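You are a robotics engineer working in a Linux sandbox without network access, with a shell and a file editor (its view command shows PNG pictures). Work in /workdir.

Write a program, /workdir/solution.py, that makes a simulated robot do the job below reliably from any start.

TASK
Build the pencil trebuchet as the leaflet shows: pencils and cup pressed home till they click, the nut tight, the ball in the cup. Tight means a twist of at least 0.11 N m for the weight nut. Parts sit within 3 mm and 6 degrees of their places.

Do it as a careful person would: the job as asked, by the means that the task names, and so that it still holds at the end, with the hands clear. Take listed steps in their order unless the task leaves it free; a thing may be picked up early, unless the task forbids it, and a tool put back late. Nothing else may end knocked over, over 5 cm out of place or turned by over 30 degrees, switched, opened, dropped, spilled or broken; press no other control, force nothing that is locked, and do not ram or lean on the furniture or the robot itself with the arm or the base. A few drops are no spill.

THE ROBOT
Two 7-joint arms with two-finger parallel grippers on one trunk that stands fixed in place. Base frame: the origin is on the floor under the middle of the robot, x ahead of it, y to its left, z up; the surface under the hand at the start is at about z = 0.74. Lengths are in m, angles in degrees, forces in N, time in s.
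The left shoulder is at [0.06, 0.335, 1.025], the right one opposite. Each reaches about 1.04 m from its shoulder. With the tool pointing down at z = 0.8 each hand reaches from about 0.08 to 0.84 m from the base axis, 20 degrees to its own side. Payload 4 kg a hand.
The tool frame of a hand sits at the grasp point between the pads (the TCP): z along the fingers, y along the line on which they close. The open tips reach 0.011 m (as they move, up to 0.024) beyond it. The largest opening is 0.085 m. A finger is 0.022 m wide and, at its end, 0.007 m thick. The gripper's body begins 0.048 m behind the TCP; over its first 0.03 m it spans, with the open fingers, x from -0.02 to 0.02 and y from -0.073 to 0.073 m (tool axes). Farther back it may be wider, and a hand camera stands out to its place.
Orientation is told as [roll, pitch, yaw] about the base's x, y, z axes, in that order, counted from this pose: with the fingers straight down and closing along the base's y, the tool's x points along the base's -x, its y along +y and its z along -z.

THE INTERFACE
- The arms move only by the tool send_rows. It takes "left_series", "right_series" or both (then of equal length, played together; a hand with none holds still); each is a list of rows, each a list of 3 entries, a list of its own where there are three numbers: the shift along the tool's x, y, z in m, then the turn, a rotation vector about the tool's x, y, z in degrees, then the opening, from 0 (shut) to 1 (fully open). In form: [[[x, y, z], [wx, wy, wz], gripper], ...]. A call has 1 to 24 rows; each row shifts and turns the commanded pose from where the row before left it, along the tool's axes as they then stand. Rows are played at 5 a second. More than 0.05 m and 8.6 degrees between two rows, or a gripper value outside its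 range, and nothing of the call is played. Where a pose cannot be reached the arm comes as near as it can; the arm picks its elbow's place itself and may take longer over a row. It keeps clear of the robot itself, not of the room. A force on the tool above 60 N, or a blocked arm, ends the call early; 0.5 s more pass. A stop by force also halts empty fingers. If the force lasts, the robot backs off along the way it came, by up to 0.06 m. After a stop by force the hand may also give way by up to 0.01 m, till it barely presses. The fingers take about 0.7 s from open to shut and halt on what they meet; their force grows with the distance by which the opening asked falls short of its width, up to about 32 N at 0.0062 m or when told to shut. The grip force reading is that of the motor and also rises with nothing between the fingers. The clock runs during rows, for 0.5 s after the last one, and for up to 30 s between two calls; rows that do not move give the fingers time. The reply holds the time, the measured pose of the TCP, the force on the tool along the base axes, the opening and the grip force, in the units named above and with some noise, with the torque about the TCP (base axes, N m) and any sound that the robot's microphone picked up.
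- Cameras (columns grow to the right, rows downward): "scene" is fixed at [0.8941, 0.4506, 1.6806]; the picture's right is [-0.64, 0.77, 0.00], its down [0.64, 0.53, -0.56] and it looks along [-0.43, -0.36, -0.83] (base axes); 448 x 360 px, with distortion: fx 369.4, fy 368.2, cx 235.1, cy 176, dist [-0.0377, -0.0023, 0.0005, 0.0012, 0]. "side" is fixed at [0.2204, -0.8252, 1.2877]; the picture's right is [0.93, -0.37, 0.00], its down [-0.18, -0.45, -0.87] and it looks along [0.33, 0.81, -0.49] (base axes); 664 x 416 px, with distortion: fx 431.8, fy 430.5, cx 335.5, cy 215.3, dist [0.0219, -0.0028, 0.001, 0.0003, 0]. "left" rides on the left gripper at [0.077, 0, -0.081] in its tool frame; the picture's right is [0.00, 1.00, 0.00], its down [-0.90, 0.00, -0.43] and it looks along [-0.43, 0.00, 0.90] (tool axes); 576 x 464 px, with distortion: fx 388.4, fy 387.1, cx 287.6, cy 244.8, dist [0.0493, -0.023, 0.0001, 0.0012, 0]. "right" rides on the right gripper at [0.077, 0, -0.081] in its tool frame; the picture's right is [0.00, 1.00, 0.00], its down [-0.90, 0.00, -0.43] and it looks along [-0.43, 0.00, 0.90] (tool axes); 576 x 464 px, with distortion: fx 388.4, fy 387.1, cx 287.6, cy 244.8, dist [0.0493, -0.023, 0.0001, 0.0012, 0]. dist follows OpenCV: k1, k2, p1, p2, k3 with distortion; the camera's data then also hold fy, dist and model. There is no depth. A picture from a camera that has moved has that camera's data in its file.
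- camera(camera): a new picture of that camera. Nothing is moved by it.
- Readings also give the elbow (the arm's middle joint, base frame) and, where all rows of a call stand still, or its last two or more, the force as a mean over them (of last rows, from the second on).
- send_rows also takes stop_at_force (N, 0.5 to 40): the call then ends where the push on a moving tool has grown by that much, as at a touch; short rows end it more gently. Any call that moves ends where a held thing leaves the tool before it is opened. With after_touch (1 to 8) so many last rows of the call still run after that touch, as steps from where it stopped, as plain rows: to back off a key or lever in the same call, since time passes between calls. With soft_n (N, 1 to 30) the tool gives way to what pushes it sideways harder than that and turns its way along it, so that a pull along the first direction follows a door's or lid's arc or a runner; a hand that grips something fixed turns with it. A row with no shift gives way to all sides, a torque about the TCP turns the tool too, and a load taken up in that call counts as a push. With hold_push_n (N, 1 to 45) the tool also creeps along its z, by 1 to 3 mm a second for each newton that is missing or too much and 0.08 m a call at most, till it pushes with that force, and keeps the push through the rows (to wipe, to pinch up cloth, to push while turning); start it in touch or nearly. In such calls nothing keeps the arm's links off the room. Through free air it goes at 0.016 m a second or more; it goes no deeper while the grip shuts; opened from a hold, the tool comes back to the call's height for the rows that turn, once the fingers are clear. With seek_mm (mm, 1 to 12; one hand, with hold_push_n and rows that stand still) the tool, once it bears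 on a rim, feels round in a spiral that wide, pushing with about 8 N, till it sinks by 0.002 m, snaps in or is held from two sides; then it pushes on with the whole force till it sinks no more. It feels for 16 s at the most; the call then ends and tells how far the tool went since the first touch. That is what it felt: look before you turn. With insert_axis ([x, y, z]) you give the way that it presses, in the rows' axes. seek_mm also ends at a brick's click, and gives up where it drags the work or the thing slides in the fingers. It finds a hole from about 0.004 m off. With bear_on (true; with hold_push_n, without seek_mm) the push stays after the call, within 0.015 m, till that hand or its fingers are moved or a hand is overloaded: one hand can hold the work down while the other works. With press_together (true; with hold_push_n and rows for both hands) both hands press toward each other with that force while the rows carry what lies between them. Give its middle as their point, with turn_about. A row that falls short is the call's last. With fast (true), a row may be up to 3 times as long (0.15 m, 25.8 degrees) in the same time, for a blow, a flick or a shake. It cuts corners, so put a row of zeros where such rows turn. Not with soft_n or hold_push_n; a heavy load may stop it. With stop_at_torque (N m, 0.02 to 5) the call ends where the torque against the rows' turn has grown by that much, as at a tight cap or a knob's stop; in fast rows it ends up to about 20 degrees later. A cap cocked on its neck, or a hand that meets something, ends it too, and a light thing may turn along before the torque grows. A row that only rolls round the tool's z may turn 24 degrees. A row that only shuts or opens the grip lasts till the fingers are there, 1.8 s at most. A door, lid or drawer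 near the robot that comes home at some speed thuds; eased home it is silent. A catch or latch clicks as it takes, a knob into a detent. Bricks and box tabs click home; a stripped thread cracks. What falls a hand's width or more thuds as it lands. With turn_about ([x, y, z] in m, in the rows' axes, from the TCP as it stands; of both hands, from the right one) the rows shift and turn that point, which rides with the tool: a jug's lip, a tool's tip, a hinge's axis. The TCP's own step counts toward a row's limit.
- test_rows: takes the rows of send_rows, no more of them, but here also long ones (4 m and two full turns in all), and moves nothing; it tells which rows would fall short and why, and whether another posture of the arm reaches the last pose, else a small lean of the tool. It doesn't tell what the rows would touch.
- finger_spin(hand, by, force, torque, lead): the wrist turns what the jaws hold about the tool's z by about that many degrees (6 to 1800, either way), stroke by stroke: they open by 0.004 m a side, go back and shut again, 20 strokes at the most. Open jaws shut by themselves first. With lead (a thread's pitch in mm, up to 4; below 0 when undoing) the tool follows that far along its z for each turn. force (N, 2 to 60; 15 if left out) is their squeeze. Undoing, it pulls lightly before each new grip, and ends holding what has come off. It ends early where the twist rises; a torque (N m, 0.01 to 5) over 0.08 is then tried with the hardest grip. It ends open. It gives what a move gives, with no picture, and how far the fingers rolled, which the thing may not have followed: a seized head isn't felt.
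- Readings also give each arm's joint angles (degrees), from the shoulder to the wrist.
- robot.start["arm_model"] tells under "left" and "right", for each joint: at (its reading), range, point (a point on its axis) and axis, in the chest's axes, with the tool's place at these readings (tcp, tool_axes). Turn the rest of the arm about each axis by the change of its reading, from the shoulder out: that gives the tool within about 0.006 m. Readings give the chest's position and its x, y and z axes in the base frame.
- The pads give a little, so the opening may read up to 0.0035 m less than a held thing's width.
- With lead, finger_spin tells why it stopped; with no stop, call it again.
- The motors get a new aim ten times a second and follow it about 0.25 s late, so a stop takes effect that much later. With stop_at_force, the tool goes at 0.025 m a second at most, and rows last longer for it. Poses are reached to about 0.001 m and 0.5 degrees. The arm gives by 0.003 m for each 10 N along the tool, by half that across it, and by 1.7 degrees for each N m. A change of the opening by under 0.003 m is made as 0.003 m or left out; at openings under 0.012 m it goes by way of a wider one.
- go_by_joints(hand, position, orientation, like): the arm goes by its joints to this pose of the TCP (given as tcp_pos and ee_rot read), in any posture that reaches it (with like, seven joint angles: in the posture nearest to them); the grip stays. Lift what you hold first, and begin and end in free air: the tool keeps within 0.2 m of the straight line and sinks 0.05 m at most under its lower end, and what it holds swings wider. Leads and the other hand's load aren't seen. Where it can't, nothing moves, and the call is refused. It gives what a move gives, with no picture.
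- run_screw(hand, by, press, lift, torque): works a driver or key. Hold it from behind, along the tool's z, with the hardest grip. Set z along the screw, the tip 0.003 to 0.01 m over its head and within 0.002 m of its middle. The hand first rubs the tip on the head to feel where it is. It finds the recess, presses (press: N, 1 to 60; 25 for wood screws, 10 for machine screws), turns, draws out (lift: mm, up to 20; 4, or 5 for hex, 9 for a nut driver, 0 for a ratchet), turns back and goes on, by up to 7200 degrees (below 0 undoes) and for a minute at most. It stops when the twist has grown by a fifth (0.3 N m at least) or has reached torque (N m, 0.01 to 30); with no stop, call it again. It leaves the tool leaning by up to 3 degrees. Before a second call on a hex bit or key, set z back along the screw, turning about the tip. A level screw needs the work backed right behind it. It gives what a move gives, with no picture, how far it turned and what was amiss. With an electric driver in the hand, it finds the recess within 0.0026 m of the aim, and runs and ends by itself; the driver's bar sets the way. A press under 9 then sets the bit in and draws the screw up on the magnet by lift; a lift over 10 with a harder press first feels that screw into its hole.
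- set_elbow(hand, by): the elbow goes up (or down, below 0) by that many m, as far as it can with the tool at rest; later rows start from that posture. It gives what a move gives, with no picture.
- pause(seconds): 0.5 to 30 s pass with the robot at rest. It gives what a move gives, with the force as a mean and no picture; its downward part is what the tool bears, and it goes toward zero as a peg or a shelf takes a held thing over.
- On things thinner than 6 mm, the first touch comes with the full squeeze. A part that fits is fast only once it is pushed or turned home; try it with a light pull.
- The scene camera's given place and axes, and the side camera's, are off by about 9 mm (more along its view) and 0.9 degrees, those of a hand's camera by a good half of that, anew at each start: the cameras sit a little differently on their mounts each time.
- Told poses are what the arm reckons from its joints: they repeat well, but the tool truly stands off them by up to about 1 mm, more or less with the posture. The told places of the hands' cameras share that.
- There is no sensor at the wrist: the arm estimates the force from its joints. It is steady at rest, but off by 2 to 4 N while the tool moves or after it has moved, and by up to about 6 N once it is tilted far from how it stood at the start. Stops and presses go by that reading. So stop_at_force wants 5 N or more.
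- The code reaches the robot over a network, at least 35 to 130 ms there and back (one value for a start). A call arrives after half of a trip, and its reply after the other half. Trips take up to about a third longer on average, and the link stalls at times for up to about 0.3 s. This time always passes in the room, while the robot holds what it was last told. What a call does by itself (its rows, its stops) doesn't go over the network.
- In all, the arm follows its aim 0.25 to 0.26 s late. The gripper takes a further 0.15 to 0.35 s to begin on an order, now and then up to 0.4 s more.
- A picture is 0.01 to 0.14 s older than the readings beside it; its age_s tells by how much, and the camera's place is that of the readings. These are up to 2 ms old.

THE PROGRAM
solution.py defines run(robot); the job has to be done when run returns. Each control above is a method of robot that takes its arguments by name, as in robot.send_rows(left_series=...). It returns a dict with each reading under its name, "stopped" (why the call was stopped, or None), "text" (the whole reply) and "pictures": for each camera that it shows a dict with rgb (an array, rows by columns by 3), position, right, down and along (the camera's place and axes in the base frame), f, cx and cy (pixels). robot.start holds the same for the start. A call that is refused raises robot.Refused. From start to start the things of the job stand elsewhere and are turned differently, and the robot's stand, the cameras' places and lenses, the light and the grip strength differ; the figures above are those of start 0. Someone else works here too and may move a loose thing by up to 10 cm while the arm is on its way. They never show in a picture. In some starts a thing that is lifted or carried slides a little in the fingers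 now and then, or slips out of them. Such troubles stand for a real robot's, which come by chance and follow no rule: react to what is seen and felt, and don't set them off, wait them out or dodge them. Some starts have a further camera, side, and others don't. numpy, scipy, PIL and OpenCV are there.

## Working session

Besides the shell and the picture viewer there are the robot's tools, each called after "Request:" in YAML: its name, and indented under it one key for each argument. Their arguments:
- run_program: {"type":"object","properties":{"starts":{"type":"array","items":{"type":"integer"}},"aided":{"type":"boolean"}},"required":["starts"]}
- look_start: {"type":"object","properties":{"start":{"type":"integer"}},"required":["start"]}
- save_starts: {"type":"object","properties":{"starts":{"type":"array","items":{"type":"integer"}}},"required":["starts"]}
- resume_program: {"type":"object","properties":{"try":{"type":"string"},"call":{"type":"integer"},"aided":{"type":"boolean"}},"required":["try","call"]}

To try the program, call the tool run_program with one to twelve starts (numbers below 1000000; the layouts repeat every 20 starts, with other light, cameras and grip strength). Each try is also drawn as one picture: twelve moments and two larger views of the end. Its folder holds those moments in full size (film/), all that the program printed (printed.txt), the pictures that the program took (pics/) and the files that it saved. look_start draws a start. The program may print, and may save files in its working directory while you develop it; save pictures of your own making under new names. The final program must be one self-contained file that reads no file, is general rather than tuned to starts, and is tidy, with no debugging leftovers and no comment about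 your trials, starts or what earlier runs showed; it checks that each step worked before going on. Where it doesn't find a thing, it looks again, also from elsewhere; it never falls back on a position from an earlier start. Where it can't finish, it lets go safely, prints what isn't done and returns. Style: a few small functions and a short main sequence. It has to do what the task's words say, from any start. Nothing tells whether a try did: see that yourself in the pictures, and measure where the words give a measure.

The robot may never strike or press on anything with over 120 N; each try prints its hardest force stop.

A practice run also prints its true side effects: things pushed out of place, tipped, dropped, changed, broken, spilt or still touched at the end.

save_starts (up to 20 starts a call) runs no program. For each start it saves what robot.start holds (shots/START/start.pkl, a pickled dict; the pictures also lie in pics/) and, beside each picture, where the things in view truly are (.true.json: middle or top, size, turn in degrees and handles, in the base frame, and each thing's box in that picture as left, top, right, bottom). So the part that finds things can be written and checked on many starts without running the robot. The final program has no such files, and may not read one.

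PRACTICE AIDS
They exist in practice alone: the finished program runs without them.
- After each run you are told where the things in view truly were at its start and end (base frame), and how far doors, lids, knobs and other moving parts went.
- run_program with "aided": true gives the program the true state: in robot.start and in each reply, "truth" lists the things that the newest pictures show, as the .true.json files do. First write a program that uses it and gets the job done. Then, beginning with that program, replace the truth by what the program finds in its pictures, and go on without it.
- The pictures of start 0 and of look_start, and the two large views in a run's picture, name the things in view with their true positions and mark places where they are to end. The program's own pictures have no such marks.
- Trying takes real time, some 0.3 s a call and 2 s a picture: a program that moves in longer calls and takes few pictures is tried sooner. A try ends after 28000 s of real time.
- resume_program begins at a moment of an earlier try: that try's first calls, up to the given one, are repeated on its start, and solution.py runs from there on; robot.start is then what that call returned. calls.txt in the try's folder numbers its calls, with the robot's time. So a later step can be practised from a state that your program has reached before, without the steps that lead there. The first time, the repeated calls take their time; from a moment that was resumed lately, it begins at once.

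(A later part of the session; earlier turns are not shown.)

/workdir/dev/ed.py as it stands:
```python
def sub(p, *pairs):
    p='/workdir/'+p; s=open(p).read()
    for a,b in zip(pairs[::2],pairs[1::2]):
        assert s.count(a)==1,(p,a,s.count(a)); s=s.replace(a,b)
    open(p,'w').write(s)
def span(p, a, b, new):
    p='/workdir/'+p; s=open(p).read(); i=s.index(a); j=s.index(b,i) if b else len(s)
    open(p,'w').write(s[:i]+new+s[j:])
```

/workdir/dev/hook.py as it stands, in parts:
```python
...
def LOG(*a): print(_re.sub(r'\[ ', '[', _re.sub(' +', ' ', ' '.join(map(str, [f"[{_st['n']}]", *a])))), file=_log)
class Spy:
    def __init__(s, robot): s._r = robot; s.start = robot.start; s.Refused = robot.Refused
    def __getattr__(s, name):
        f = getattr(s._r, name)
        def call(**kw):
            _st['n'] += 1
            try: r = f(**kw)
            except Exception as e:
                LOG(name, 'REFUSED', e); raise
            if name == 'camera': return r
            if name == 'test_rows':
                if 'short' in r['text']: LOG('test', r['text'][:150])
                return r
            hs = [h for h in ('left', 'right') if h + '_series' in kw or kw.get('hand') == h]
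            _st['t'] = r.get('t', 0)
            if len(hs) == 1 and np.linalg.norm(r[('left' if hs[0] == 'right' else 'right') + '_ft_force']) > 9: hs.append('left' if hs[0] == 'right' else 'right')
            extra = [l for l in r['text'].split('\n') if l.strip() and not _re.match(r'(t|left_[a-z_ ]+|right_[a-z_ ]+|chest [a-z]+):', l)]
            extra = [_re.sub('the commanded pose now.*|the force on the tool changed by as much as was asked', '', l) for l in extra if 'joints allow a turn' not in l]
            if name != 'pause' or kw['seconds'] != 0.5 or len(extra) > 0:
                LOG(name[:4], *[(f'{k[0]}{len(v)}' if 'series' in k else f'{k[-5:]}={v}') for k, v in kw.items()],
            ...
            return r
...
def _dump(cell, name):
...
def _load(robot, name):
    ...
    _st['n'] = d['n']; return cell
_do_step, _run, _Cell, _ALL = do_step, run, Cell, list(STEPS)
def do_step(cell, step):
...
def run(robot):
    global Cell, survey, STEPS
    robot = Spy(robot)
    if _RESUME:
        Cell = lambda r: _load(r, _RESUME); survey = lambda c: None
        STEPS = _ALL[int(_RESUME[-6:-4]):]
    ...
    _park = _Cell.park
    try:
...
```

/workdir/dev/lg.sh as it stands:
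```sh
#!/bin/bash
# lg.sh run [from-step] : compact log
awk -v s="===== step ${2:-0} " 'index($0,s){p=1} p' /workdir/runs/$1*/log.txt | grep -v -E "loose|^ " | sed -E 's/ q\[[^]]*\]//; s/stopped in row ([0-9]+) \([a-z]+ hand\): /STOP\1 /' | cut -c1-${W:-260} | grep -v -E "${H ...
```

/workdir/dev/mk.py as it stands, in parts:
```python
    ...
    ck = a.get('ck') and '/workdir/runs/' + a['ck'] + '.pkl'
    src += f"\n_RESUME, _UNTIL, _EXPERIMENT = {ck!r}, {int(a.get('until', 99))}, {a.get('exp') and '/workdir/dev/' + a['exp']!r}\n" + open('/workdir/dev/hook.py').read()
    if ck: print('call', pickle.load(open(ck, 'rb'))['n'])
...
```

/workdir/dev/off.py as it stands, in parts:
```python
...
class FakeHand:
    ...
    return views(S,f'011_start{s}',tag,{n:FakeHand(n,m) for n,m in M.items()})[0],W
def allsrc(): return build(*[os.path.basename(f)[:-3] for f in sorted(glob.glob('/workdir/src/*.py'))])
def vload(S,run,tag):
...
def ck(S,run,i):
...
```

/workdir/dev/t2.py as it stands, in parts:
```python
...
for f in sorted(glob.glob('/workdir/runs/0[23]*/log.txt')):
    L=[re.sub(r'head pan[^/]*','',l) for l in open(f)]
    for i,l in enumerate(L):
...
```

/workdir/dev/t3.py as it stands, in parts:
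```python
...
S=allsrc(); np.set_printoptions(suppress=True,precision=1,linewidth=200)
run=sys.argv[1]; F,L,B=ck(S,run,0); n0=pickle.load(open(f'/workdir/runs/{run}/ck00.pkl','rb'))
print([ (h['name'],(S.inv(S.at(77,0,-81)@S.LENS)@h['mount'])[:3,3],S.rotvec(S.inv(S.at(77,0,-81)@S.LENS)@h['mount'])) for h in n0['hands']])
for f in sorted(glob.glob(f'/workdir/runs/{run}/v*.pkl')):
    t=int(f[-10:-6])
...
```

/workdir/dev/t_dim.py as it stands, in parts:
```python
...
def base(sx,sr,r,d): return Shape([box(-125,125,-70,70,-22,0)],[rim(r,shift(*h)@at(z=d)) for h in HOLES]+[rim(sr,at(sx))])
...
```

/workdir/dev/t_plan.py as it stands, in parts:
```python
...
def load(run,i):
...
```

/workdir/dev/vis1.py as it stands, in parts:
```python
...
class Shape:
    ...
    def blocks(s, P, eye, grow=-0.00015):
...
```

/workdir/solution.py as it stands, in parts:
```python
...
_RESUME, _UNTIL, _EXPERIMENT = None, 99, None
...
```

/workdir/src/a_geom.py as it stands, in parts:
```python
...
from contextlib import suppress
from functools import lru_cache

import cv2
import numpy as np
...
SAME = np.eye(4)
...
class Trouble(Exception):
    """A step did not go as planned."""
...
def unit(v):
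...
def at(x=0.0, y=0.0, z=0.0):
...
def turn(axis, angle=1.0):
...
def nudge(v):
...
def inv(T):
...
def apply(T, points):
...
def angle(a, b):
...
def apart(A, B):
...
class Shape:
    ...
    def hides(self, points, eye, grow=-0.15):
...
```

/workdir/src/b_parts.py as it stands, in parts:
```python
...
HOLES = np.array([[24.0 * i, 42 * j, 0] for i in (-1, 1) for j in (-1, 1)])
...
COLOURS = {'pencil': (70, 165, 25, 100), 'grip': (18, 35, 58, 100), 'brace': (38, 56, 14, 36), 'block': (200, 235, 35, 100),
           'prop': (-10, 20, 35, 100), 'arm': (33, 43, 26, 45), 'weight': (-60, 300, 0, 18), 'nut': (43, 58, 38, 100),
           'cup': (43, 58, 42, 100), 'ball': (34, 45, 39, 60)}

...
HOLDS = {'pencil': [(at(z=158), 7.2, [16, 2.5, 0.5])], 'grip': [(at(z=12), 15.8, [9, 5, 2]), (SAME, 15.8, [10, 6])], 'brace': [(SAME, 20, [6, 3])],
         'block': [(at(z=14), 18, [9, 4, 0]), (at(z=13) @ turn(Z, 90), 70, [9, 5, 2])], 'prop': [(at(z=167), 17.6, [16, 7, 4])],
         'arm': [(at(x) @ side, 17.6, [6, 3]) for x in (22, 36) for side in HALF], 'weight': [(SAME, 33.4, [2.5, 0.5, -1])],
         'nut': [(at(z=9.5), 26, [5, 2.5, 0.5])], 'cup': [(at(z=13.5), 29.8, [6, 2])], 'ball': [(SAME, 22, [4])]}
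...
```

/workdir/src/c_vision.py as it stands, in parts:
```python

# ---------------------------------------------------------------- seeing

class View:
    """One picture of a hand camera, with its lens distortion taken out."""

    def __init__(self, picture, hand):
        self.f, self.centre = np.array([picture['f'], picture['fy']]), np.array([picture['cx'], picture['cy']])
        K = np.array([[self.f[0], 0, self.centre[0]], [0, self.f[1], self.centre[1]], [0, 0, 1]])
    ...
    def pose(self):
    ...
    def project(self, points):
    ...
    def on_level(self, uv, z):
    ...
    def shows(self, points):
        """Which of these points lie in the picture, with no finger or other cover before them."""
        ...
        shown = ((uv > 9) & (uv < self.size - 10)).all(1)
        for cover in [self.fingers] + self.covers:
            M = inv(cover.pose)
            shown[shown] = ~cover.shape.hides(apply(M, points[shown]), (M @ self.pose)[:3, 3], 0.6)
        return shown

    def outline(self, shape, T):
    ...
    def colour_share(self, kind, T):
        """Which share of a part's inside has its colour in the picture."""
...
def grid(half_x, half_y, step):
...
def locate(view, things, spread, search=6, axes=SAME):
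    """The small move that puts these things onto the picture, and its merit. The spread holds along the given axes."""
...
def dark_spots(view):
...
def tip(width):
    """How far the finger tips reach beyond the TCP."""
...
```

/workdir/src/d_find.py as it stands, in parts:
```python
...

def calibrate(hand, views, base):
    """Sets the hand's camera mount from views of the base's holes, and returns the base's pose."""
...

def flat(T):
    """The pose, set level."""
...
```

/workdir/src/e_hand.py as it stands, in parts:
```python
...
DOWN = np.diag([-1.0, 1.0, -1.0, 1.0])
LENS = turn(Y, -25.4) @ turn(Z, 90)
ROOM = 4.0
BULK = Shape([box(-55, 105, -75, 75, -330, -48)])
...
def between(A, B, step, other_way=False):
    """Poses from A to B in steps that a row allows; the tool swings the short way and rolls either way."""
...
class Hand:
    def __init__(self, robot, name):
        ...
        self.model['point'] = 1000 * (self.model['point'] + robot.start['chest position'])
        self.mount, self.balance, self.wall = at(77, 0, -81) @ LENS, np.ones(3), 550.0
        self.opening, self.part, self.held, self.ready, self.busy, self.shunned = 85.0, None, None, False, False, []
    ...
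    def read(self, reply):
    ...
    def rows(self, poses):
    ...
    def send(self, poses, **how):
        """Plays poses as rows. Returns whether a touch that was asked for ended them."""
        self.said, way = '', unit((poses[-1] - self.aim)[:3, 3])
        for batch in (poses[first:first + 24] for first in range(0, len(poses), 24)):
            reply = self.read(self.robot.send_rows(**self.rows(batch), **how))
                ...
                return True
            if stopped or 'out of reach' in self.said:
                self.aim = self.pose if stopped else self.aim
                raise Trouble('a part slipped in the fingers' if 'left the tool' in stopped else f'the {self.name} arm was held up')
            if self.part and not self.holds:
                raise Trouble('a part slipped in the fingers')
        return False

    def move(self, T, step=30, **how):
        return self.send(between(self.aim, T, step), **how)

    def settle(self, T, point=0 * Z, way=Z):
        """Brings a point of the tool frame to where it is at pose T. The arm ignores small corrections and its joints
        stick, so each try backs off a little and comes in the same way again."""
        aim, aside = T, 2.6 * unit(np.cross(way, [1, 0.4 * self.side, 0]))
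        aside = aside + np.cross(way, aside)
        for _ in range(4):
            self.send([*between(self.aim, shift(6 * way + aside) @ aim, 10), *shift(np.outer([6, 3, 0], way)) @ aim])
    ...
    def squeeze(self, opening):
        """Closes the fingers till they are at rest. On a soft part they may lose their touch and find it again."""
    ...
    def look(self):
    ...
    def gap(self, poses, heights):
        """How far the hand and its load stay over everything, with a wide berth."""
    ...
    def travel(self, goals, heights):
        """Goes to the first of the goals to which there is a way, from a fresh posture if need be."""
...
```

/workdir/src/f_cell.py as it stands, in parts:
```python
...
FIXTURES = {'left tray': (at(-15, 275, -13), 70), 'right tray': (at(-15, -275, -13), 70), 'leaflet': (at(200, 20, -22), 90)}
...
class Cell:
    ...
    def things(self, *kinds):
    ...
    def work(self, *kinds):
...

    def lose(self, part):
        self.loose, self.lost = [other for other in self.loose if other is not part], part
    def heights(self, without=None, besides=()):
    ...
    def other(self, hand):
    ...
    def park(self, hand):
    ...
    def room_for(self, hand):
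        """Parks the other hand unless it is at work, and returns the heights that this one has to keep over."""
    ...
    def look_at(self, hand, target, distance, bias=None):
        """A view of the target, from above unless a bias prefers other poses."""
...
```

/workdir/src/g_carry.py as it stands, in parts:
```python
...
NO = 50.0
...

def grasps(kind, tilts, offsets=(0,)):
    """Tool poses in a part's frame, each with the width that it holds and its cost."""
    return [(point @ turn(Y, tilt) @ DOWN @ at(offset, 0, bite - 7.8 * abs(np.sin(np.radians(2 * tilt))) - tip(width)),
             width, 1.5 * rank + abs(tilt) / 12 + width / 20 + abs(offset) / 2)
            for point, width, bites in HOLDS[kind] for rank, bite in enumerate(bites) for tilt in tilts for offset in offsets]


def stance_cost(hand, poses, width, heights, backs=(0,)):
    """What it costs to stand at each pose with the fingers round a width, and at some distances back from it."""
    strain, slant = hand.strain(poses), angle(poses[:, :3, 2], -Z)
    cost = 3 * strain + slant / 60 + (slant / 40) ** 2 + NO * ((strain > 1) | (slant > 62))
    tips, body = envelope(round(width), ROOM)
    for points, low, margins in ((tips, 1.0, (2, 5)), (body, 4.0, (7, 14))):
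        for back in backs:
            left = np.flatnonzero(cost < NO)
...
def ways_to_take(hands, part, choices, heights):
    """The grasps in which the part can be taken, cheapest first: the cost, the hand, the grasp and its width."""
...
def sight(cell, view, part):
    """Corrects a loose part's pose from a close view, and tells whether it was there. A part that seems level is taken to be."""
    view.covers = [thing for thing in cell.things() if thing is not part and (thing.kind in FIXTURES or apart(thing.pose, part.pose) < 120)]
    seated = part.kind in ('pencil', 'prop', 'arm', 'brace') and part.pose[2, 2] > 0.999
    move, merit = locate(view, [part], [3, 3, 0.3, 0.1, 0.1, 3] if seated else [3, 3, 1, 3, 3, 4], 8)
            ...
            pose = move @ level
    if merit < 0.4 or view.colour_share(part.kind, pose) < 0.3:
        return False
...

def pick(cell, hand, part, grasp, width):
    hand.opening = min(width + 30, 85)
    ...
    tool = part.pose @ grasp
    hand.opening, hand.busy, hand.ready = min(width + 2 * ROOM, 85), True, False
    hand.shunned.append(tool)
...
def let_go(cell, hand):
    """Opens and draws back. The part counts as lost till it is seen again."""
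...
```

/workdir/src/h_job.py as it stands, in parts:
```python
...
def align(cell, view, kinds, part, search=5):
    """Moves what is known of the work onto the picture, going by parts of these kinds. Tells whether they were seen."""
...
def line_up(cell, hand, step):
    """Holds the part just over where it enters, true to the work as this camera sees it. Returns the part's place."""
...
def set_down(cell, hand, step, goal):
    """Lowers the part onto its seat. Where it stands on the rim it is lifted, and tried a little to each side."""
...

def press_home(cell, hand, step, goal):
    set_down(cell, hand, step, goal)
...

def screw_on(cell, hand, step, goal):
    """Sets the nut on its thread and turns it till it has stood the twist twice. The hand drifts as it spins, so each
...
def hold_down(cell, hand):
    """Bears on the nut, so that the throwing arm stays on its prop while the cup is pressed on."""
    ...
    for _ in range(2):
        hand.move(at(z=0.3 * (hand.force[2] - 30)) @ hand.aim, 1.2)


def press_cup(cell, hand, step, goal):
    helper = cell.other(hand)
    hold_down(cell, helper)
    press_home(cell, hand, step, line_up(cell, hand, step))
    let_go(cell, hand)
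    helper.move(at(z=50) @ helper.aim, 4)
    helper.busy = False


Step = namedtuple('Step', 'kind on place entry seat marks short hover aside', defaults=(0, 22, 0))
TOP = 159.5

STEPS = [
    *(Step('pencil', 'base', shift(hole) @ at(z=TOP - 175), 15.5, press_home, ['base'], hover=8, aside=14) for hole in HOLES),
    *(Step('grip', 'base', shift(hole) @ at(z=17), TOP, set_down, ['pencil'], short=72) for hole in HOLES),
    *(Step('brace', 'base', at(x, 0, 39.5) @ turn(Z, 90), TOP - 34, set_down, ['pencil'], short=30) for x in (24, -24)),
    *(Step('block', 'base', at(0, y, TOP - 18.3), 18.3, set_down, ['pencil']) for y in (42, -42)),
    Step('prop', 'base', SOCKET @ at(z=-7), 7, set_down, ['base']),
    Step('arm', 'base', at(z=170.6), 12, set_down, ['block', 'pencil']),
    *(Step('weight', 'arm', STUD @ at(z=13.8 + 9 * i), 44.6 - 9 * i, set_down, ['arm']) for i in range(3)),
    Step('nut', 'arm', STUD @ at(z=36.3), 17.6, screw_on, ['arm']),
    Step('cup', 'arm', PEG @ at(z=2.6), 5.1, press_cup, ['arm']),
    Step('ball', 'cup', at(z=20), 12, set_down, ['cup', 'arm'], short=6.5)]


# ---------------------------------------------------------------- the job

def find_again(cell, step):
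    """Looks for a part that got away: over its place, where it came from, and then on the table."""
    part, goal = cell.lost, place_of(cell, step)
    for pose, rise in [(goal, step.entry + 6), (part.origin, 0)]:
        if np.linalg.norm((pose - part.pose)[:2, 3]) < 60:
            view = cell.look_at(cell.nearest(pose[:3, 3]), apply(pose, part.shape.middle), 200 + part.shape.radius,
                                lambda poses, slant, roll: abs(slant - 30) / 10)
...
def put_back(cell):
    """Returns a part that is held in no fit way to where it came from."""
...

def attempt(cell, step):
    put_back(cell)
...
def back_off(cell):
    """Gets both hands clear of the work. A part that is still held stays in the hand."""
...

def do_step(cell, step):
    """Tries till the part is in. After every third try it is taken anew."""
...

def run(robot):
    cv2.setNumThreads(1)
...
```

```bash
cd /workdir/dev; sed -i 's/|left_\[a-z_ \]+|right_\[a-z_ \]+|chest \[a-z\]+):/|left_[a-z_ ]+|right_[a-z_ ]+|chest [a-z]+|head pan, tilt):/' hook.py; grep -n "head pan" hook.py | cut -c1-80; HIDE=xxx W=230 ./lg.sh 031_start47 18 | awk '/force=6/{p=1} p' | sed 's/head pan[^/]*//' | head -62 | cut -c1-220
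```

```text
24:            extra = [l for l in r['text'].split('\n') if l.strip() and not _r
[655] send r8 force=6 [405.7 -93.4 777.1] r[-0.1 14.7 135.4] F[-0.7 0.4 1.5] w29.3 g19.2 | 
[656] send r4 force=6 [405.2 -92.7 774.8] r[-0.2 14.7 135.4] F[-0.1 0.7 2.6] w29.3 g19.0 | STOP4 ; 
[657] send r1 [405.2 -92.7 774.8] r[-0.2 14.7 135.4] F[-0.1 0.7 2.1] w39.8 g0.1 | 
[658] send r1 [405.2 -92.7 774.8] r[-0.2 14.7 135.4] F[0. 0.7 2.2] w39.8 g0.1 | 
[659] send r4 [396.9 -85.4 818.3] r[-0.2 14.7 135.4] F[0.2 0.4 0.4] w39.8 g0.0 | 
[661] send r19 [471. -400. 1038.8] r[-0.1 -0.2 -180. ] F[-1. -0.1 2.6] w39.8 g0.0 | 
[663] send l24 [409.5 -97. 824.5] r[0.4 0. -0.3] F[-1.1 1.1 -0.3] w60.1 g0.0 | 
[664] send l1 [409.3 -96.4 824.4] r[0.4 0.1 -0.1] F[-1.3 -0.1 0.8] w60.1 g0.1 | 
[665] set_ hand=left by=0.1 [409.3 -96.6 824.7] r[0.3 0. -0.1] F[0.5 0. -1. ] w60.1 g0.0 | left hand out of reach, approached as far as the arm can: row 1
[667] locate 0667_l cup 1 merit 0.89 at [409.8 -97.3 750.2] d [-0.4 0. 0.2] rot [0.3 -0.3 -0.1]
[667] locate 0667_l cup 1 merit 0.88 at [409.8 -97.3 750.1] d [-0. -0.1 0. ] rot [0. -0. -0.1]
[668] send l5 [409.4 -96.8 805. ] r[0.4 0. -0.1] F[-0.4 0.8 0.9] w37.8 g0.0 | 
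[669] send l4 [409.8 -97.1 805.9] r[0.4 0. -0.1] F[0.9 0.6 0.6] w37.8 g0.1 | 
[670] send l9 force=8 [409.4 -97.3 772.1] r[0.3 0. -0.6] F[-0.5 0.6 1.4] w37.8 g0.0 | 
[671] send l1 [409.3 -97.3 772. ] r[0.3 0. -0.6] F[-0.6 0.5 1.7] w30.0 g18.6 | 
[672] send l1 [409.3 -97.3 772.1] r[0.3 0. -0.6] F[-0.6 0.4 1.3] w30.0 g19.8 | 
[674] send l20 [560.9 170.3 995.3] r[0.5 -0.4 45.5] F[-1.7 -0.6 -1.2] w30.0 g19.7 | 
[676] follow 0676_l cup 1 merit 0.77 at [561. 170.6 972.7] d [-0.1 0. -0.3] rot [-0.1 0.1 0. ]
[676] locate 0676_l arm 1 merit 0.81 at [563.1 56.2 956.2] d [-0.2 0. -0. ] rot [-0. -0. 0.2]
[677] send l5 [560. 169.8 975.7] r[0.6 -0.4 45.5] F[0.5 -0.8 0.4] w30.0 g18.9 | 
[678] send l4 [559.7 170.9 974.9] r[0.6 -0.4 45.5] F[0.5 1.3 0.5] w30.0 g18.9 | 
[679] send l4 [560.2 169.7 975.9] r[0.6 -0.4 45.5] F[0.1 -0.2 1.8] w30.0 g18.8 | 
[680] send l4 [560. 171. 975.4] r[0.6 -0.4 45.5] F[-0.8 -0.4 0.4] w30.0 g19.6 | 
[682] send r18 [564.8 -47.7 1031.6] r[-0.2 0.1 121.6] F[0. -0.1 -0.1] w10.5 g0.0 | 
[683] send r5 [565.1 -47.6 1013.1] r[-0.1 0. 121.6] F[-0.8 0. 1.7] w10.5 g0.0 | 
[684] send r4 [566.2 -48.5 1014.7] r[-0.1 0. 121.6] F[-0.6 0.8 2.3] w10.5 g0.1 | 
[685] send r4 [564.8 -47.6 1014.9] r[-0.1 0. 121.6] F[-0.4 0.5 2.9] w10.5 g0.0 | 
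[686] send r4 [566. -47.6 1013.7] r[-0.1 0. 121.6] F[-0.3 0.3 3.9] w10.5 g0.1 | 
[687] send r11 force=6 [566. -47.3 1006.7] r[-0.1 0. 121.6] F[-1.1 0.2 2.8] w10.5 g0.1 | STOP11 ; 
[688] send r7 [566.1 -47.4 1006.5] r[-0.3 -0.1 121.6] F[-1. -0.2 11.9] w10.5 g0.3 | 
[689] send r5 [566.4 -47.3 1006.5] r[-0.5 0. 121.6] F[-1.4 -0.5 20.6] w10.5 g0.7 | 
[691] send l5 [559.7 169.7 995.7] r[0.5 -0.4 45.5] F[-0.4 0.1 -0.6] w30.0 g19.3 [566.5 -47.3 1006.5] r[-0.5 0. 121.6] F[-1.3 -0.5 20.6] w10.5 g0.8 | 
[693] follow 0693_l cup 1 merit 0.79 at [560.1 170.4 973.1] d [-0. 0. -0.] rot [0. 0. -0.]
[693] locate 0693_l arm 1 merit 0.86 at [564.1 56.4 956.2] d [1. 0.2 0. ] rot [0. -0. -0.1]
[694] send l5 [560.3 170. 976. ] r[0.6 -0.4 45.5] F[0.4 0.2 0.3] w30.0 g19.6 [566.7 -47.6 1006.5] r[-0.6 0. 121.6] F[-1.2 -0.4 20.1] w10.5 g0.6 | 
[695] send l4 [561.5 171.1 975.6] r[0.5 -0.4 45.5] F[-0.9 0.3 -0.8] w30.0 g19.0 [566.7 -47.5 1006.5] r[-0.6 0. 121.6] F[-0.9 -0.3 20.3] w10.5 g0.1 | 
[696] send l4 [561.3 171.1 975.8] r[0.6 -0.4 45.5] F[-0.5 -0.4 1.3] w30.0 g19.3 [566.7 -47.5 1006.5] r[-0.6 0. 121.6] F[-0.9 -0.4 20.3] w10.5 g0.3 | 
[697] send l4 [561.5 171. 975.1] r[0.6 -0.4 45.5] F[-0.3 -0.1 0.7] w30.0 g18.8 [566.7 -47.5 1006.5] r[-0.6 -0.1 121.7] F[-0.5 -0.5 20.3] w10.5 g0.4 | 
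[698] send l2 force=6 [561.4 170.7 972.5] r[0.5 -0.5 45.5] F[0.4 0.6 3.4] w30.0 g19.0 [566.8 -47.4 1006.6] r[-0.6 0.1 121.7] F[-0.5 -0.3 20.4] w10.5 g0.4 | 
[699] send l6 force=6 [562.5 170.3 967.3] r[0.5 -0.4 45.5] F[-0.4 0.1 0.1] w30.0 g18.8 | STOP6 ; 
[700] send l1 [562.5 170.1 966.2] r[0.5 -0.5 45.5] F[-0.3 -0.4 2.2] w30.0 g19.0 | 
[701] send l1 [562.6 170.1 965.1] r[0.5 -0.5 45.5] F[0. -0.3 4.9] w30.0 g19.3 | 
[702] send l1 [562.1 170.4 964.9] r[0.5 -0.4 45.5] F[-0.6 0. 3.3] w30.0 g19.1 | 
[703] send l1 [562.1 170. 963. ] r[0.6 -0.3 45.5] F[0.2 -0.3 2.7] w30.0 g18.7 | 
[704] send l1 [561.7 169.6 961.8] r[0.6 -0.4 45.5] F[-0.4 1.5 2.9] w30.0 g19.2 | 
[705] send l1 [561.6 169.9 960.5] r[0.6 -0.4 45.5] F[-0.6 -0.9 2.8] w30.0 g19.0 | 
[706] send l1 [561.9 170.2 960.9] r[0.3 -0.6 45.5] F[-0.7 0.3 4.5] w30.0 g19.2 | 
[707] send l1 [561.7 170.4 957.2] r[0.6 -0.4 45.5] F[-0.4 0.1 2.5] w30.0 g19.0 | 
[708] send l1 [562.2 170.3 957.2] r[0.5 -0.5 45.5] F[-0.7 0.7 2.4] w30.0 g19.6 | 
[709] send l1 [561.2 169.9 958.3] r[0.3 -0.4 45.5] F[-1.4 -1.3 5.3] w30.0 g19.1 [567.9 -47.4 1012.3] r[-1. 0.3 121.5] F[0.1 -0.2 9.6] w9.4 g0.0 | 
[710] send l1 [562.1 170. 957.5] r[0.3 -0.5 45.5] F[-1.4 0.4 6.2] w30.0 g19.5 [567.9 -47.1 1012.6] r[-0.9 0.3 121.5] F[-1.1 -0.1 12.5] w9.4 g0.1 | 
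[711] send l1 [561.7 169.9 956.6] r[0.3 -0.5 45.5] F[-1. 0.3 7. ] w30.0 g19.4 [568. -46.8 1013.2] r[-0.9 0.3 121.5] F[-0.6 0.3 12.9] w9.4 g0.1 | 
[712] send l1 [561.7 169.9 955.5] r[0.2 -0.4 45.5] F[-0.8 -0.2 7.9] w30.0 g19.1 [567.9 -46.5 1013.7] r[-1. 0.3 121.5] F[-0.8 0.7 13.3] w9.4 g0.0 | 
[713] send l1 [561.7 169.8 955. ] r[0.2 -0.5 45.5] F[-0.6 -0.1 8.6] w30.0 g19.3 [567.6 -46.5 1013.8] r[-1. 0.3 121.6] F[-1.1 0.8 13.8] w9.4 g0.2 | 
[713] TROUBLE the cup did not click
[714] send l1 [561.7 169.8 954.8] r[0.2 -0.5 45.5] F[-0.6 -0.2 8.5] w30.0 g18.9 [567.6 -46.5 1013.8] r[-1. 0.3 121.6] F[-1. 0.8 13.7] w9.4 g0.1 | 
[715] send l4 force=15 [561.8 170.9 962.7] r[0.5 -0.4 45.6] F[-0.9 -0.5 1.2] w30.0 g19.3 | 
[716] send r1 [567.9 -47.3 1007.2] r[-0.5 0.3 121.5] F[-1.4 0.4 6.3] w20.7 g0.9 | 
[717] send r1 [567.7 -47.4 1007.2] r[-0.4 0.3 121.4] F[-0.5 -0.2 4.6] w20.7 g0.5 | 
[718] send r4 [567.7 -47.7 1051. ] r[-0.6 0.3 121.4] F[-0.9 -0.6 1.8] w20.7 g0.1 | 
[720] send r18 [471.6 -399.6 1051.2] r[-0.3 0.6 180. ] F[-0.1 1. 1.7] w20.7 g0.0 | 
[722] send l7 [560.7 170.2 994.1] r[0.5 -0.4 45.5] F[-1. 0.8 -0.2] w30.0 g18.5 | 
```

```bash
cd /workdir/dev; for r in 031_start47 031_start46 027_start44; do echo $r; HIDE=xxx W=260 ./lg.sh $r 18 | sed 's/head pan[^/]*//' | grep -B6 -A1 -E "snap|click" | cut -c1-200 | sed -E 's/ r\[[^]]*\]//g' | tail -8; done;  HIDE=xxx W=260 ./lg.sh 031_start46 18 | sed 's/head pan[^/]*//' | grep -B17 "did not click" | head -7| sed -E 's/ r\[[^]]*\]//g'
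```

```text
031_start47
[751] send l1 [566.9 170.5 964.2] F[-0.7 1.3 5.1] w30.0 g19.2 | 
[752] send l1 [567. 170.6 961.5] F[-0.9 -0.2 2.3] w30.0 g19.1 | 
[753] send l1 [566.9 170.6 960.3] F[-0.9 -0.4 2.5] w30.0 g19.5 | 
[754] send l1 [567.1 170.8 960. ] F[-0.5 -0.2 5. ] w30.0 g19.5 | 
[755] send l1 [567.3 170.8 958.7] F[-0.1 0.1 3.8] w30.0 g19.3 | 
[756] send l1 [567.5 170.8 957.7] F[0.3 0.8 4.4] w30.0 g18.8 [569.2 -48.1 1008.6] F[1.2 -0.6 10.9] w9.4 g0.0 | 
[757] send l1 [566.6 170.4 956.5] F[-0.7 0.7 4.1] w30.0 g19.5 | heard: snap
[758] send l1 [566.9 170.3 955.7] F[-1.1 0.3 1.9] w40.2 g0.2 | 
031_start46
[917] send l1 [547.9 224.4 964.2] F[-4.1 -2.3 5.8] w28.7 g17.9 [579.1 4.7 1006.3] F[-2.6 1.3 17. ] w10.1 g0.0 | 
[918] send l1 [547.6 224. 963.5] F[-1.2 -4.5 5.1] w28.7 g17.8 [579. 4.8 1006.3] F[-2.4 0.5 18.4] w9.5 g0.0 | 
[919] send l1 [548.2 224.1 961.9] F[-1.9 -4.5 4.8] w28.7 g18.1 [578.3 5.4 1006.7] F[-3.6 0.8 18. ] w9.5 g0.0 | 
[920] send l1 [547.9 224. 960.9] F[-2. -3. 5.6] w28.7 g17.6 [578. 5.7 1006.9] F[-3.2 1.9 17.6] w9.5 g0.1 | 
[921] send l1 [547.7 223.5 960.1] F[-2.6 -4.1 5.4] w28.7 g17.7 [578. 6.2 1007. ] F[-4. 2.8 17.2] w9.5 g0.1 | 
[922] send l1 [548.6 224.4 960.4] F[-2.4 -0.6 6.3] w28.7 g18.1 [578.7 4.8 1006.6] F[-2.1 1. 16. ] w10.1 g0.1 | 
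[923] send l1 [550.2 225.6 959.1] F[1. -2. 7.4] w29.7 g18.2 [580.9 4. 1006.7] F[2.1 1.5 12.4] w10.5 g0.2 | heard: snap
[924] send l1 [548.6 225.9 959.6] F[-3. -2.8 0.6] w39.5 g0.0 [580.2 3.3 1005.5] F[-0.8 -0.3 16.8] w10.5 g0.0 | 
027_start44
[623] send l5 [416.5 223.1 975.7] F[-0.1 0.6 1.7] w29.1 g16.5 [416.4 1.9 1006.4] F[0.2 -1.2 22.6] w9.6 g0.0 | 
[624] send l4 [417.3 221.9 975.1] F[0.4 0.6 1.7] w29.1 g16.0 [416.4 1.9 1006.4] F[0.3 -1.3 22.5] w9.6 g0.5 | 
[625] send l4 [417. 222.7 975.1] F[-2. -0.4 2.1] w29.1 g16.4 [416.4 1.9 1006.4] F[0.3 -1.3 22.5] w9.6 g0.2 | 
[626] send l4 [417.1 222.2 974.8] F[-1. 0.4 2. ] w29.1 g16.8 [416.4 1.9 1006.4] F[0.4 -1.3 22.5] w9.6 g0.9 | 
[627] send l2 force=6 [416.3 222.2 971.5] F[-0.6 -1. 6. ] w29.1 g16.3 [416.4 2.2 1006.5] F[0. -1.1 23.6] w9.6 g0.1 | 
[628] send l6 force=6 [418.2 221.9 967.1] F[0.6 0.8 4.8] w29.1 g17.4 [417.4 1.6 1006.5] F[0.4 -0.5 21.2] w9.9 g0.9 | 
[629] send l1 [418. 222.2 965.1] F[-0.1 -0.1 4.8] w29.1 g16.9 [417.2 1.7 1006.4] F[-0.1 -0.6 22.5] w9.6 g0.2 | heard: snap
[630] send l1 [417.3 222.1 966. ] F[0. 1.2 -0.1] w39.7 g0.1 [416.7 1.9 1006.5] F[0.2 -1.7 21.6] w9.3 g0.1 | 
[865] send l4 [541.3 226.5 976.9] F[-2.4 -2.1 0.4] w28.7 g17.6 [579.4 -0.6 1005.8] F[-0.7 -0.2 17.5] w10.1 g0.0 | 
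[866] send l2 force=6 [540.8 226.4 973.5] F[-1.4 -3.8 3.2] w28.7 g17.9 [579. -0.3 1005.9] F[-2.1 -0.1 16.8] w10.1 g0.2 | 
[867] send l6 force=6 [541.3 226.3 970.9] F[-1.7 -2.8 0.3] w28.7 g17.4 | STOP5 ; 
[868] send l1 [541.9 226.5 969.9] F[-0.1 -2.1 -1.7] w28.7 g18.2 | 
[869] send l1 [541.1 226.3 968. ] F[-1.8 -3. 0.8] w28.7 g17.7 | 
[870] send l1 [541. 226.4 967.6] F[-1.2 -2.2 1.1] w28.7 g18.0 | 
[871] send l1 [540.9 226.5 966.4] F[0. -3.2 0.5] w28.7 g17.7 | 
```

```bash
cd /workdir/dev; python3 - <<'E'
from ed import *
# calibration
span('src/c_vision.py','def calibrate(','def flat(','') if 'def calibrate(' in open('/workdir/src/c_vision.py').read() else None
E
grep -n "def calibrate\|def flat\|def find_base" ../src/*.py
```

```text
../src/d_find.py:3:def find_base(view):
../src/d_find.py:17:def calibrate(hand, views, base):
../src/d_find.py:40:def flat(T):
```

```bash
cd /workdir/dev; python3 - <<'E'
from ed import *
span('src/d_find.py','def calibrate(','def flat(','''def calibrate(hand, views, base):
    """Sets the hand's camera mount from views of the base's holes, and returns the base's pose."""
    sightings, expected = [], sum(view.shows(apply(base, HOLES)).sum() for view in views)
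    for view in views:
        spots = dark_spots(view)
        gaps = np.linalg.norm(apply(base, HOLES)[:, None] - view.on_level(spots, base[2, 3]), axis=2)
        if len(spots):
            sightings += [(view, HOLES[i] - Z, spots[gap.argmin()]) for i, gap in enumerate(gaps) if gap.min() < 22]

    def level(x):
        return flat(base) @ nudge(np.r_[x[6:9], 0, 0, x[9]])

    def misfit(x):
        hand.mount = MOUNT @ nudge(x[:6])
        return np.concatenate([x[:6] / [20, 20, 20, 1.5, 1.5, 1.5]] + [view.project(apply(level(x), hole)) - uv for view, hole, uv in sightings])

    x = least_squares(misfit, np.zeros(10), loss='soft_l1', f_scale=0.5).x
    met = np.linalg.norm(misfit(x)[6:].reshape(-1, 2), axis=1) < 2
    if met.sum() < max(18, 0.8 * expected, len(met) - 2):
        hand.mount = MOUNT
        raise Trouble("the views of the base's holes do not agree")
    wood = apply(base, grid(100, 60, 10))
    pixels = [view.rgb[v, u] for view in views for u, v in view.project(wood[view.shows(wood)]).astype(int)]
    hand.balance = np.array([210, 200, 165]) / np.median(pixels, 0)
    return level(x)


''')
sub('src/e_hand.py',"LENS = turn(Y, -25.4) @ turn(Z, 90)\n","","at(77, 0, -81) @ LENS, np.ones(3)","MOUNT, np.ones(3)")
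sub('src/c_vision.py',"# ---------------------------------------------------------------- seeing\n\n","""# ---------------------------------------------------------------- seeing

LENS = turn(Y, -25.4) @ turn(Z, 90)
MOUNT = at(77, 0, -81) @ LENS


""")
E
cat > t4.py <<'E'
from off import *
import sys,re
src=''.join(open(f).read() for f in sorted(glob.glob('/workdir/src/*.py'))).replace("    if met.sum() <","    print('  ',hand.name,met.sum(),len(met),expected,np.sort(np.linalg.norm(misfit(x)[6:].reshape(-1,2),axis=1))[-4:],x[:6])\n    if met.sum() <")
S=types.ModuleType('S'); exec(src,S.__dict__); np.set_printoptions(suppress=True,precision=1,linewidth=200)
for run in sys.argv[1:]:
    print(run); F,L,B=ck(S,run,0); n0=pickle.load(open(f'/workdir/runs/{run}/ck00.pkl','rb'))['n']
    V=[vload(S,run,int(f[-10:-6])) for f in sorted(glob.glob(f'/workdir/runs/{run}/v*.pkl')) if int(f[-10:-6])<=n0][-24:]
    for n in('right','left'):
        h=FakeHand(n,S.MOUNT); W=[v for v in V if v.hand.name==n]
        for v in W: v.hand=h
        try: S.calibrate(h,W,F['base'].pose)
        except S.Trouble as e: print('   !!',e)
E
python3 t4.py $(cd ../runs; ls -d 031_* 027_start4[234] 018_*)
```

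```text
018_start25
   right 37 38 36 [ 0.7  0.7  1.5 18.9] [-0.5 -1.3 -4.5 -0.2  0.5  0.2]
   left 35 36 34 [ 0.4  0.4  0.6 15. ] [ 2.1 -2.2 -4.6 -0.1 -0.4  0.3]
018_start27
   right 37 37 36 [0.5 0.5 0.5 1.7] [-0.9 -1.4 10.6 -0.3  0.7  0.4]
   left 35 35 35 [0.6 0.6 0.7 0.7] [-2.8  5.4 -2.3 -0.4 -0.1 -0.5]
018_start40
   right 37 37 37 [0.4 0.5 0.5 0.5] [-2.2 -4.2  8.  -0.4  0.4 -0.3]
   left 34 34 34 [0.4 0.5 0.5 0.6] [-1.4  2.7  7.1  0.5  0.4  0.1]
027_start42
   right 38 38 37 [0.6 0.6 0.6 0.7] [-4.2 -4.4 -2.4 -0.4 -0.7 -0.1]
   left 33 33 33 [0.4 0.4 0.5 0.6] [-1.8 -4.3  0.8 -0.3  0.  -0.4]
027_start43
   right 36 36 36 [0.6 0.6 0.6 0.7] [ -3.5  -5.8 -12.2  -0.2  -0.5   0.5]
   left 37 38 36 [ 0.5  0.6  0.6 16.6] [-2.4 -0.3 -4.9 -0.4  0.  -0.3]
027_start44
   right 36 36 36 [0.5 0.5 0.6 1.1] [-4.1 -3.2 -3.  -0.4 -0.5  0.5]
   left 35 36 34 [0.5 0.5 0.7 2.3] [ 4.9 -1.1  0.3  0.3 -0.1 -0.2]
031_start45
   right 36 36 36 [0.4 0.5 0.5 0.6] [-1.7 -4.1 -3.8 -0.3  0.4 -0.1]
   left 33 33 33 [0.6 0.6 0.6 0.8] [ 3.3 -1.   2.7 -0.1 -0.1  0.1]
031_start46
   right 37 38 38 [ 0.8  0.9  0.9 20.1] [-0.5 -2.3 -0.7 -0.1  0.3 -0.1]
   left 39 39 38 [0.5 0.5 0.6 0.6] [ 0.1 -3.7  4.3 -0.7 -0.1  0.3]
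031_start47
   right 38 39 37 [ 0.5  0.6  0.8 49.5] [-4.   6.5 -0.8 -0.8 -0.5 -0.7]
   left 36 36 36 [0.5 0.5 0.6 0.6] [  2.9  -0.1 -10.2  -0.5   0.5   0. ]
031_start61
   right 37 37 37 [0.5 0.5 0.5 0.6] [  2.8   5.5 -12.1   0.4   0.1   0. ]
   left 38 38 37 [0.5 0.5 0.7 0.7] [-0.8 -1.6 -2.2 -0.2  0.4  0.2]
031_start62
   right 35 35 35 [0.7 0.7 0.7 0.8] [ 2.9  3.   4.   0.5 -0.  -0. ]
   left 34 34 34 [0.5 0.5 0.5 0.5] [ 2.1  6.7 -7.5 -0.2  0.  -0.1]
031_start63
   right 19 19 38 [0.3 0.3 0.4 0.4] [-0.6 -0.1 -0.9  0.6 -0.1  0.4]
   !! the views of the base's holes do not agree
   left 14 15 37 [0.2 0.3 0.3 4.6] [-1.6 -2.  -1.9  0.1 -0.3  0. ]
   !! the views of the base's holes do not agree
```

```bash
cd /workdir/dev; python3 - <<'E'
from ed import *
sub('src/d_find.py','len(met) - 2)','len(met) - 3)')
sub('src/b_parts.py',"'nut': (43, 58, 38, 100)","'nut': (43, 64, 32, 100)","'cup': (43, 58, 42, 100)","'cup': (43, 62, 40, 100)",
    "[(SAME, 33.4, [2.5, 0.5, -1])]","[(SAME, 33.4, [3.3, 1.5, 0, -1.5])]")
sub('src/e_hand.py',"""            if stopped or 'out of reach' in self.said:
                self.aim = self.pose if stopped else self.aim
                raise Trouble('a part slipped in the fingers' if 'left the tool' in stopped else f'the {self.name} arm was held up')
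            if self.part and not self.holds:
                raise Trouble('a part slipped in the fingers')
        return False
""","""            self.aim = self.pose if stopped else self.aim
            if 'left the tool' in stopped or self.part and not self.holds:
                raise Trouble('a part slipped in the fingers')
            if stopped:
                self.retreat(trail)
            if stopped or 'out of reach' in self.said:
                raise Trouble(f'the {self.name} arm was held up')
        return False

    def retreat(self, trail):
        \"\"\"Goes back a few steps along the poses on which the hand came.\"\"\"
        back = trail[:max(np.argmin(apart(trail, self.pose) + angle(trail[:, :3, 2], self.pose[:3, 2])), 1)][::-1][:4]
        self.read(self.robot.send_rows(**self.rows([*between(self.aim, back[0], 20), *back[1:]])))
        self.aim = self.pose
""","""        self.said, way = '', unit((poses[-1] - self.aim)[:3, 3])
""","""        self.said, way, trail = '', unit((poses[-1] - self.aim)[:3, 3]), np.array([self.aim, *poses])
""")
span('src/g_carry.py','def grasps(','def stance_cost','''def grasps(kind, tilts, offsets=(0,)):
    """Tool poses in a part's frame, each with the width that it holds and its cost. A tilted hand meets the part near
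    the pads' lower corner, so that they reach as far down as they can."""
    found = []
    for (point, width, bites), tilt, offset in product(HOLDS[kind], tilts, offsets):
        lean = np.radians((tilt + 45) % 90 - 45)
        slide = np.clip(16 * np.sin(lean), -6, 6) * (abs(tilt) <= 30 and not offset)
        for rank, bite in enumerate(bites):
            reach = (bite - (11 - abs(slide)) * abs(np.sin(lean))) / np.cos(lean) - tip(width)
            found.append((point @ turn(Y, tilt) @ DOWN @ at(offset + slide, 0, reach), width, 1.5 * rank + abs(tilt) / 12 + width / 20 + abs(offset) / 2))
    return found


''')
sub('src/a_geom.py',"from functools import lru_cache\n","from functools import lru_cache\nfrom itertools import product\n")
sub('src/g_carry.py',"((tips, 1.0, (2, 5))","((tips, 0.6, (2, 5))",
"""    view.covers = [thing for thing in cell.things() if thing is not part and (thing.kind in FIXTURES or apart(thing.pose, part.pose) < 120)]
""","""    view.covers = cell.neighbours(part)
""","if merit < 0.4 or view.colour_share(part.kind, pose) < 0.3:","if merit < (0.4 if view.colour_share(part.kind, pose) > 0.3 else 0.62):")
span('src/g_carry.py','def pick(','    hand.opening, hand.busy, hand.ready','''def approach(cell, hand, part, grasp, width):
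    """Brings the open hand before the part and finds the tool's pose at it. A part that is hidden from there is seen from above first."""
    hand.opening, planned = min(width + 30, 85), part.pose @ grasp
    before, points = planned @ at(z=-55), apply(part.pose, part.shape.points)
    hidden = unseen(cell.neighbours(part), points, (before @ hand.mount)[:3, 3]).mean() > 0.35
    if not hidden:
        hand.travel(before, cell.room_for(hand))
    if not sight(cell, cell.look_at(hand, part.middle, 150 + part.shape.radius) if hidden else hand.look(), part):
        cell.lose(part)
        hand.shunned.append(planned)
        raise Trouble(f'the {part.kind} is not where it was')
    tool = part.pose @ grasp
    if apart(tool @ at(z=-100), planned @ at(z=-100)) > 6 and stance_cost(hand, tool[None], width, cell.heights(part), (0, 20))[0] >= NO:
        raise Trouble(f'the {part.kind} needs another grasp')
    if hidden:
        hand.travel(tool @ at(z=-55), cell.room_for(hand))
    return tool


def pick(cell, hand, part, grasp, width):
    tool = approach(cell, hand, part, grasp, width)
    cell.lose(part)
''')
sub('src/c_vision.py',"""        for cover in [self.fingers] + self.covers:
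            M = inv(cover.pose)
            shown[shown] = ~cover.shape.hides(apply(M, points[shown]), (M @ self.pose)[:3, 3], 0.6)
        return shown
""","""        shown[shown] = ~unseen([self.fingers] + self.covers, points[shown], self.pose[:3, 3])
        return shown
""","""class View:""","""def unseen(covers, points, eye):
    \"\"\"Which of the points are hidden from the eye by these things.\"\"\"
    return np.any([thing.shape.hides(apply(inv(thing.pose), points), apply(inv(thing.pose), eye), 0.6) for thing in covers], 0)


class View:""")
sub('src/f_cell.py',"""    def lose(self, part):""","""    def neighbours(self, part):
        return [thing for thing in self.things() if thing is not part and (thing.kind in FIXTURES or apart(thing.pose, part.pose) < 120)]

    def lose(self, part):""")
span('src/h_job.py','def press_home','def screw_on','''def press(hand, force, steps):
    """Pushes the held part down bit by bit till it clicks."""
    for _ in range(steps):
        if 'snap' in hand.said or 'click' in hand.said:
            return
        if hand.force[2] > force:
            break
        hand.move(at(z=-1.2) @ hand.aim, 1.2)
    raise Trouble(f'the {hand.part.kind} did not click')


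def press_pencil(cell, hand, step, goal):
    set_down(cell, hand, step, goal)
    press(hand, 34, 14)


''')
span('src/h_job.py','def press_cup','Step = ','''def press_cup(cell, hand, step, goal):
    """Presses without a stop at touch, as that would make the other hand give way too."""
    helper = cell.other(hand)
    hold_down(cell, helper)
    goal = line_up(cell, hand, step)
    hand.move(at(z=goal[2, 3] + 1.5 - hand.part.pose[2, 3]) @ hand.aim, 1.2)
    press(hand, 16, 12)
    let_go(cell, hand)
    helper.move(at(z=50) @ helper.aim, 4)
    helper.busy = False


def centre_arm(cell):
    """The axle has some play between the blocks. Where the throwing arm has slid aside, the closing fingers bring it back."""
    arm = cell.work('arm')[0]
    for _ in range(3):
        _, hand, grasp, width = ways_to_take(cell.hands, arm, grasps('arm', [0]), cell.heights(arm))[0]
        hand.opening = width + 30
        hand.travel(arm.pose @ grasp @ at(z=-55), cell.room_for(hand))
        view = hand.look()
        align(cell, view, ['block', 'pencil'], arm)
        view.covers, arm.pose = cell.work('block', 'weight', 'nut'), cell.fixtures['base'].pose @ PIVOT
        move, merit = locate(view, [arm], [1, 2, 0.3, 0.1, 0.1, 1], 4, arm.pose)
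        if merit < 0.35 or apart(move @ arm.pose, arm.pose) < 1:
            return
        hand.opening, hand.busy = width + 12, True
        hand.settle(arm.pose @ grasp @ at(z=-35))
        if not hand.move(at(z=(arm.pose @ grasp - hand.pose)[2, 3]) @ hand.aim, 4, stop_at_force=8):
            hand.squeeze(width - 2)
        let_go(cell, hand)


''')
sub('src/h_job.py',"15.5, press_home,","15.5, press_pencil,","at(z=170.6), 12,","PIVOT, 12,","TOP = 159.5\n","TOP, PIVOT = 159.5, at(z=170.6)\n","hand.force[2] - 30)","hand.force[2] - 34)")
E
sed -n '/^def back_off/,$p' ../src/h_job.py | head -5
```

```text
def back_off(cell):
    """Gets both hands clear of the work. A part that is still held stays in the hand."""
    for hand in sorted(cell.hands, key=lambda hand: not hand.part):
        with suppress(Trouble):
            if hand.part:
```

```bash
cd /workdir/dev; python3 - <<'E'
from ed import *
sub('src/h_job.py',"""        view.covers, arm.pose = cell.work('block', 'weight', 'nut'), cell.fixtures['base'].pose @ PIVOT
""","""        view.covers, arm.pose = cell.work('block', 'weight', 'nut'), cell.fixtures['base'].pose @ PIVOT
""","def attempt(cell, step):","def fit_part(step, cell):")
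span('src/h_job.py','def do_step',None,'''def insist(cell, name, task):
    """Tries till the task is done, and tells whether it is. After every third try a held part is taken anew."""
    for hand in cell.hands:
        hand.shunned = []
    for count in range(1, 13):
        try:
            task(cell)
            return True
        except (Trouble, cell.left.robot.Refused) as trouble:
            print(f'Try {count} to {name}: {trouble}.')
            back_off(cell)
            for hand in cell.hands:
                hand.ready &= count % 3 > 0
    return False


JOB = [('find the parts', survey), *((f'fit the {step.kind}', partial(fit_part, step)) for step in STEPS), ('centre the arm', centre_arm)]


def run(robot):
    cv2.setNumThreads(1)
    cell, todo = Cell(robot), list(JOB)
    while todo and insist(cell, *todo[0]):
        todo.pop(0)
    with suppress(Trouble, robot.Refused):
        put_back(cell)
    for hand in cell.hands:
        with suppress(Trouble, robot.Refused):
            cell.park(hand)
    print('Not done: ' + ', '.join(name for name, _ in todo) + '.' if todo else 'The trebuchet is built.')
''')
sub('src/h_job.py',"        with suppress(Trouble):\n            if hand.part:","        with suppress(Trouble, hand.robot.Refused):\n            if hand.part:")
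sub('src/a_geom.py',"import lru_cache","import lru_cache, partial")
span('dev/hook.py','_do_step, _run','def run(robot):','''_insist, _run, _Cell, _ALL = insist, run, Cell, list(JOB)
def insist(cell, name, task):
    i = [t is task for _, t in _ALL].index(True) - 1
    if i >= 0: _dump(cell, f'ck{i:02d}.pkl')
    _st['step'] = i; LOG(f'===== step {i} {name} cpu {_tm.process_time():.0f}')
    if i == 0: LOG('loose', *[f'{t.kind} {t.middle} t{angle(t.pose[:3, 2], Z):.0f};' for t in cell.things()])
    return _insist(cell, name, task)
''')
span('dev/hook.py',"    global Cell, survey, STEPS","    _park =","""    global Cell, JOB
    robot = Spy(robot); JOB = _ALL[:_UNTIL + 1]
    if _RESUME:
        Cell = lambda r: _load(r, _RESUME); JOB = JOB[int(_RESUME[-6:-4]) + 1:]
""")
E
python3 t_plan.py $(cd ../runs; ls -d 031_start{61,62,45,46,47} 027_start4[34] 018_start40)
```

```text
018_start40
   grip l1(0.6)@[316. 203.] >>0(0.0) 0s
   cup r19(0.0) >0(0.0)[360. -57.]t0 l0(0.0) >>0(0.0) 0s
027_start43
   pencil l0(0.0) >>0(0.7) 0s
   grip l44(0.0)@[697. 305.] >45(0.0)[700. 386.]t0 l0(0.0) >>0(0.5) 1s
   block l15(0.7)@[796. 284.] >>15(0.0) 0s
   cup r2(0.0) >0(0.0)[400. -94.]t0 l0(0.0) >>0(0.0) 1s
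027_start44
   grip l16(0.6)@[263. 361.] >>15(0.0) 0s
   brace l15(0.8)@[314. 375.] >15(0.0)[411. 552.]t0 l0(0.0) >>0(0.0) 1s
   block r11(0.9)@[234. 218.] >>0(0.0) 0s
   nut r15(0.6)@[ 257. -248.] >>15(0.0) 0s
   cup r3(0.2) >0(0.0)[531. -48.]t0 l0(0.0) >>0(0.0) 1s
031_start45
   grip r0(0.6)@[262. 180.] >>0(0.0) 0s
   brace l0(0.8)@[333. 378.] >>0(0.0) 0s
   cup r3(0.3) >0(0.0)[ 420. -127.]t0 l0(0.2) >>0(0.0) 0s
   ball r1(0.3) >>0(0.9) 0s
031_start46
   grip l47(0.6)@[581. 488.] >45(0.0)[583. 495.]t180 l0(0.0) >>0(0.0) 1s
   cup l29(1.0)@[ 739. -212.] >>30(0.0) 0s
031_start47
   nut r1(0.6)@[ 735. -178.] >>0(0.0) 0s
   cup r13(0.0) >15(0.0)[410. -97.]t0 l0(0.0) >>0(0.0) 0s
031_start61
   grip l44(0.3)@[609. 285.] >45(0.0)[664. 284.]t180 l0(0.0) >>0(0.0) 1s
   block l10(0.6)@[328. 397.] >>0(0.0) 0s
031_start62
   brace l0(0.8)@[333. 328.] >>0(0.0) 0s
   block l15(0.6)@[254. 232.] >>15(0.0) 0s
   block l21(0.6)@[444. 444.] >60(0.8)[655. 370.]t0 l0(0.0) >>0(0.2) 3s
   weight r17(0.7)@[ 254. -427.] >>15(0.0) 0s
   cup r4(0.2) >0(0.0)[535. -90.]t0 l0(0.0) >>0(0.0) 1s
```

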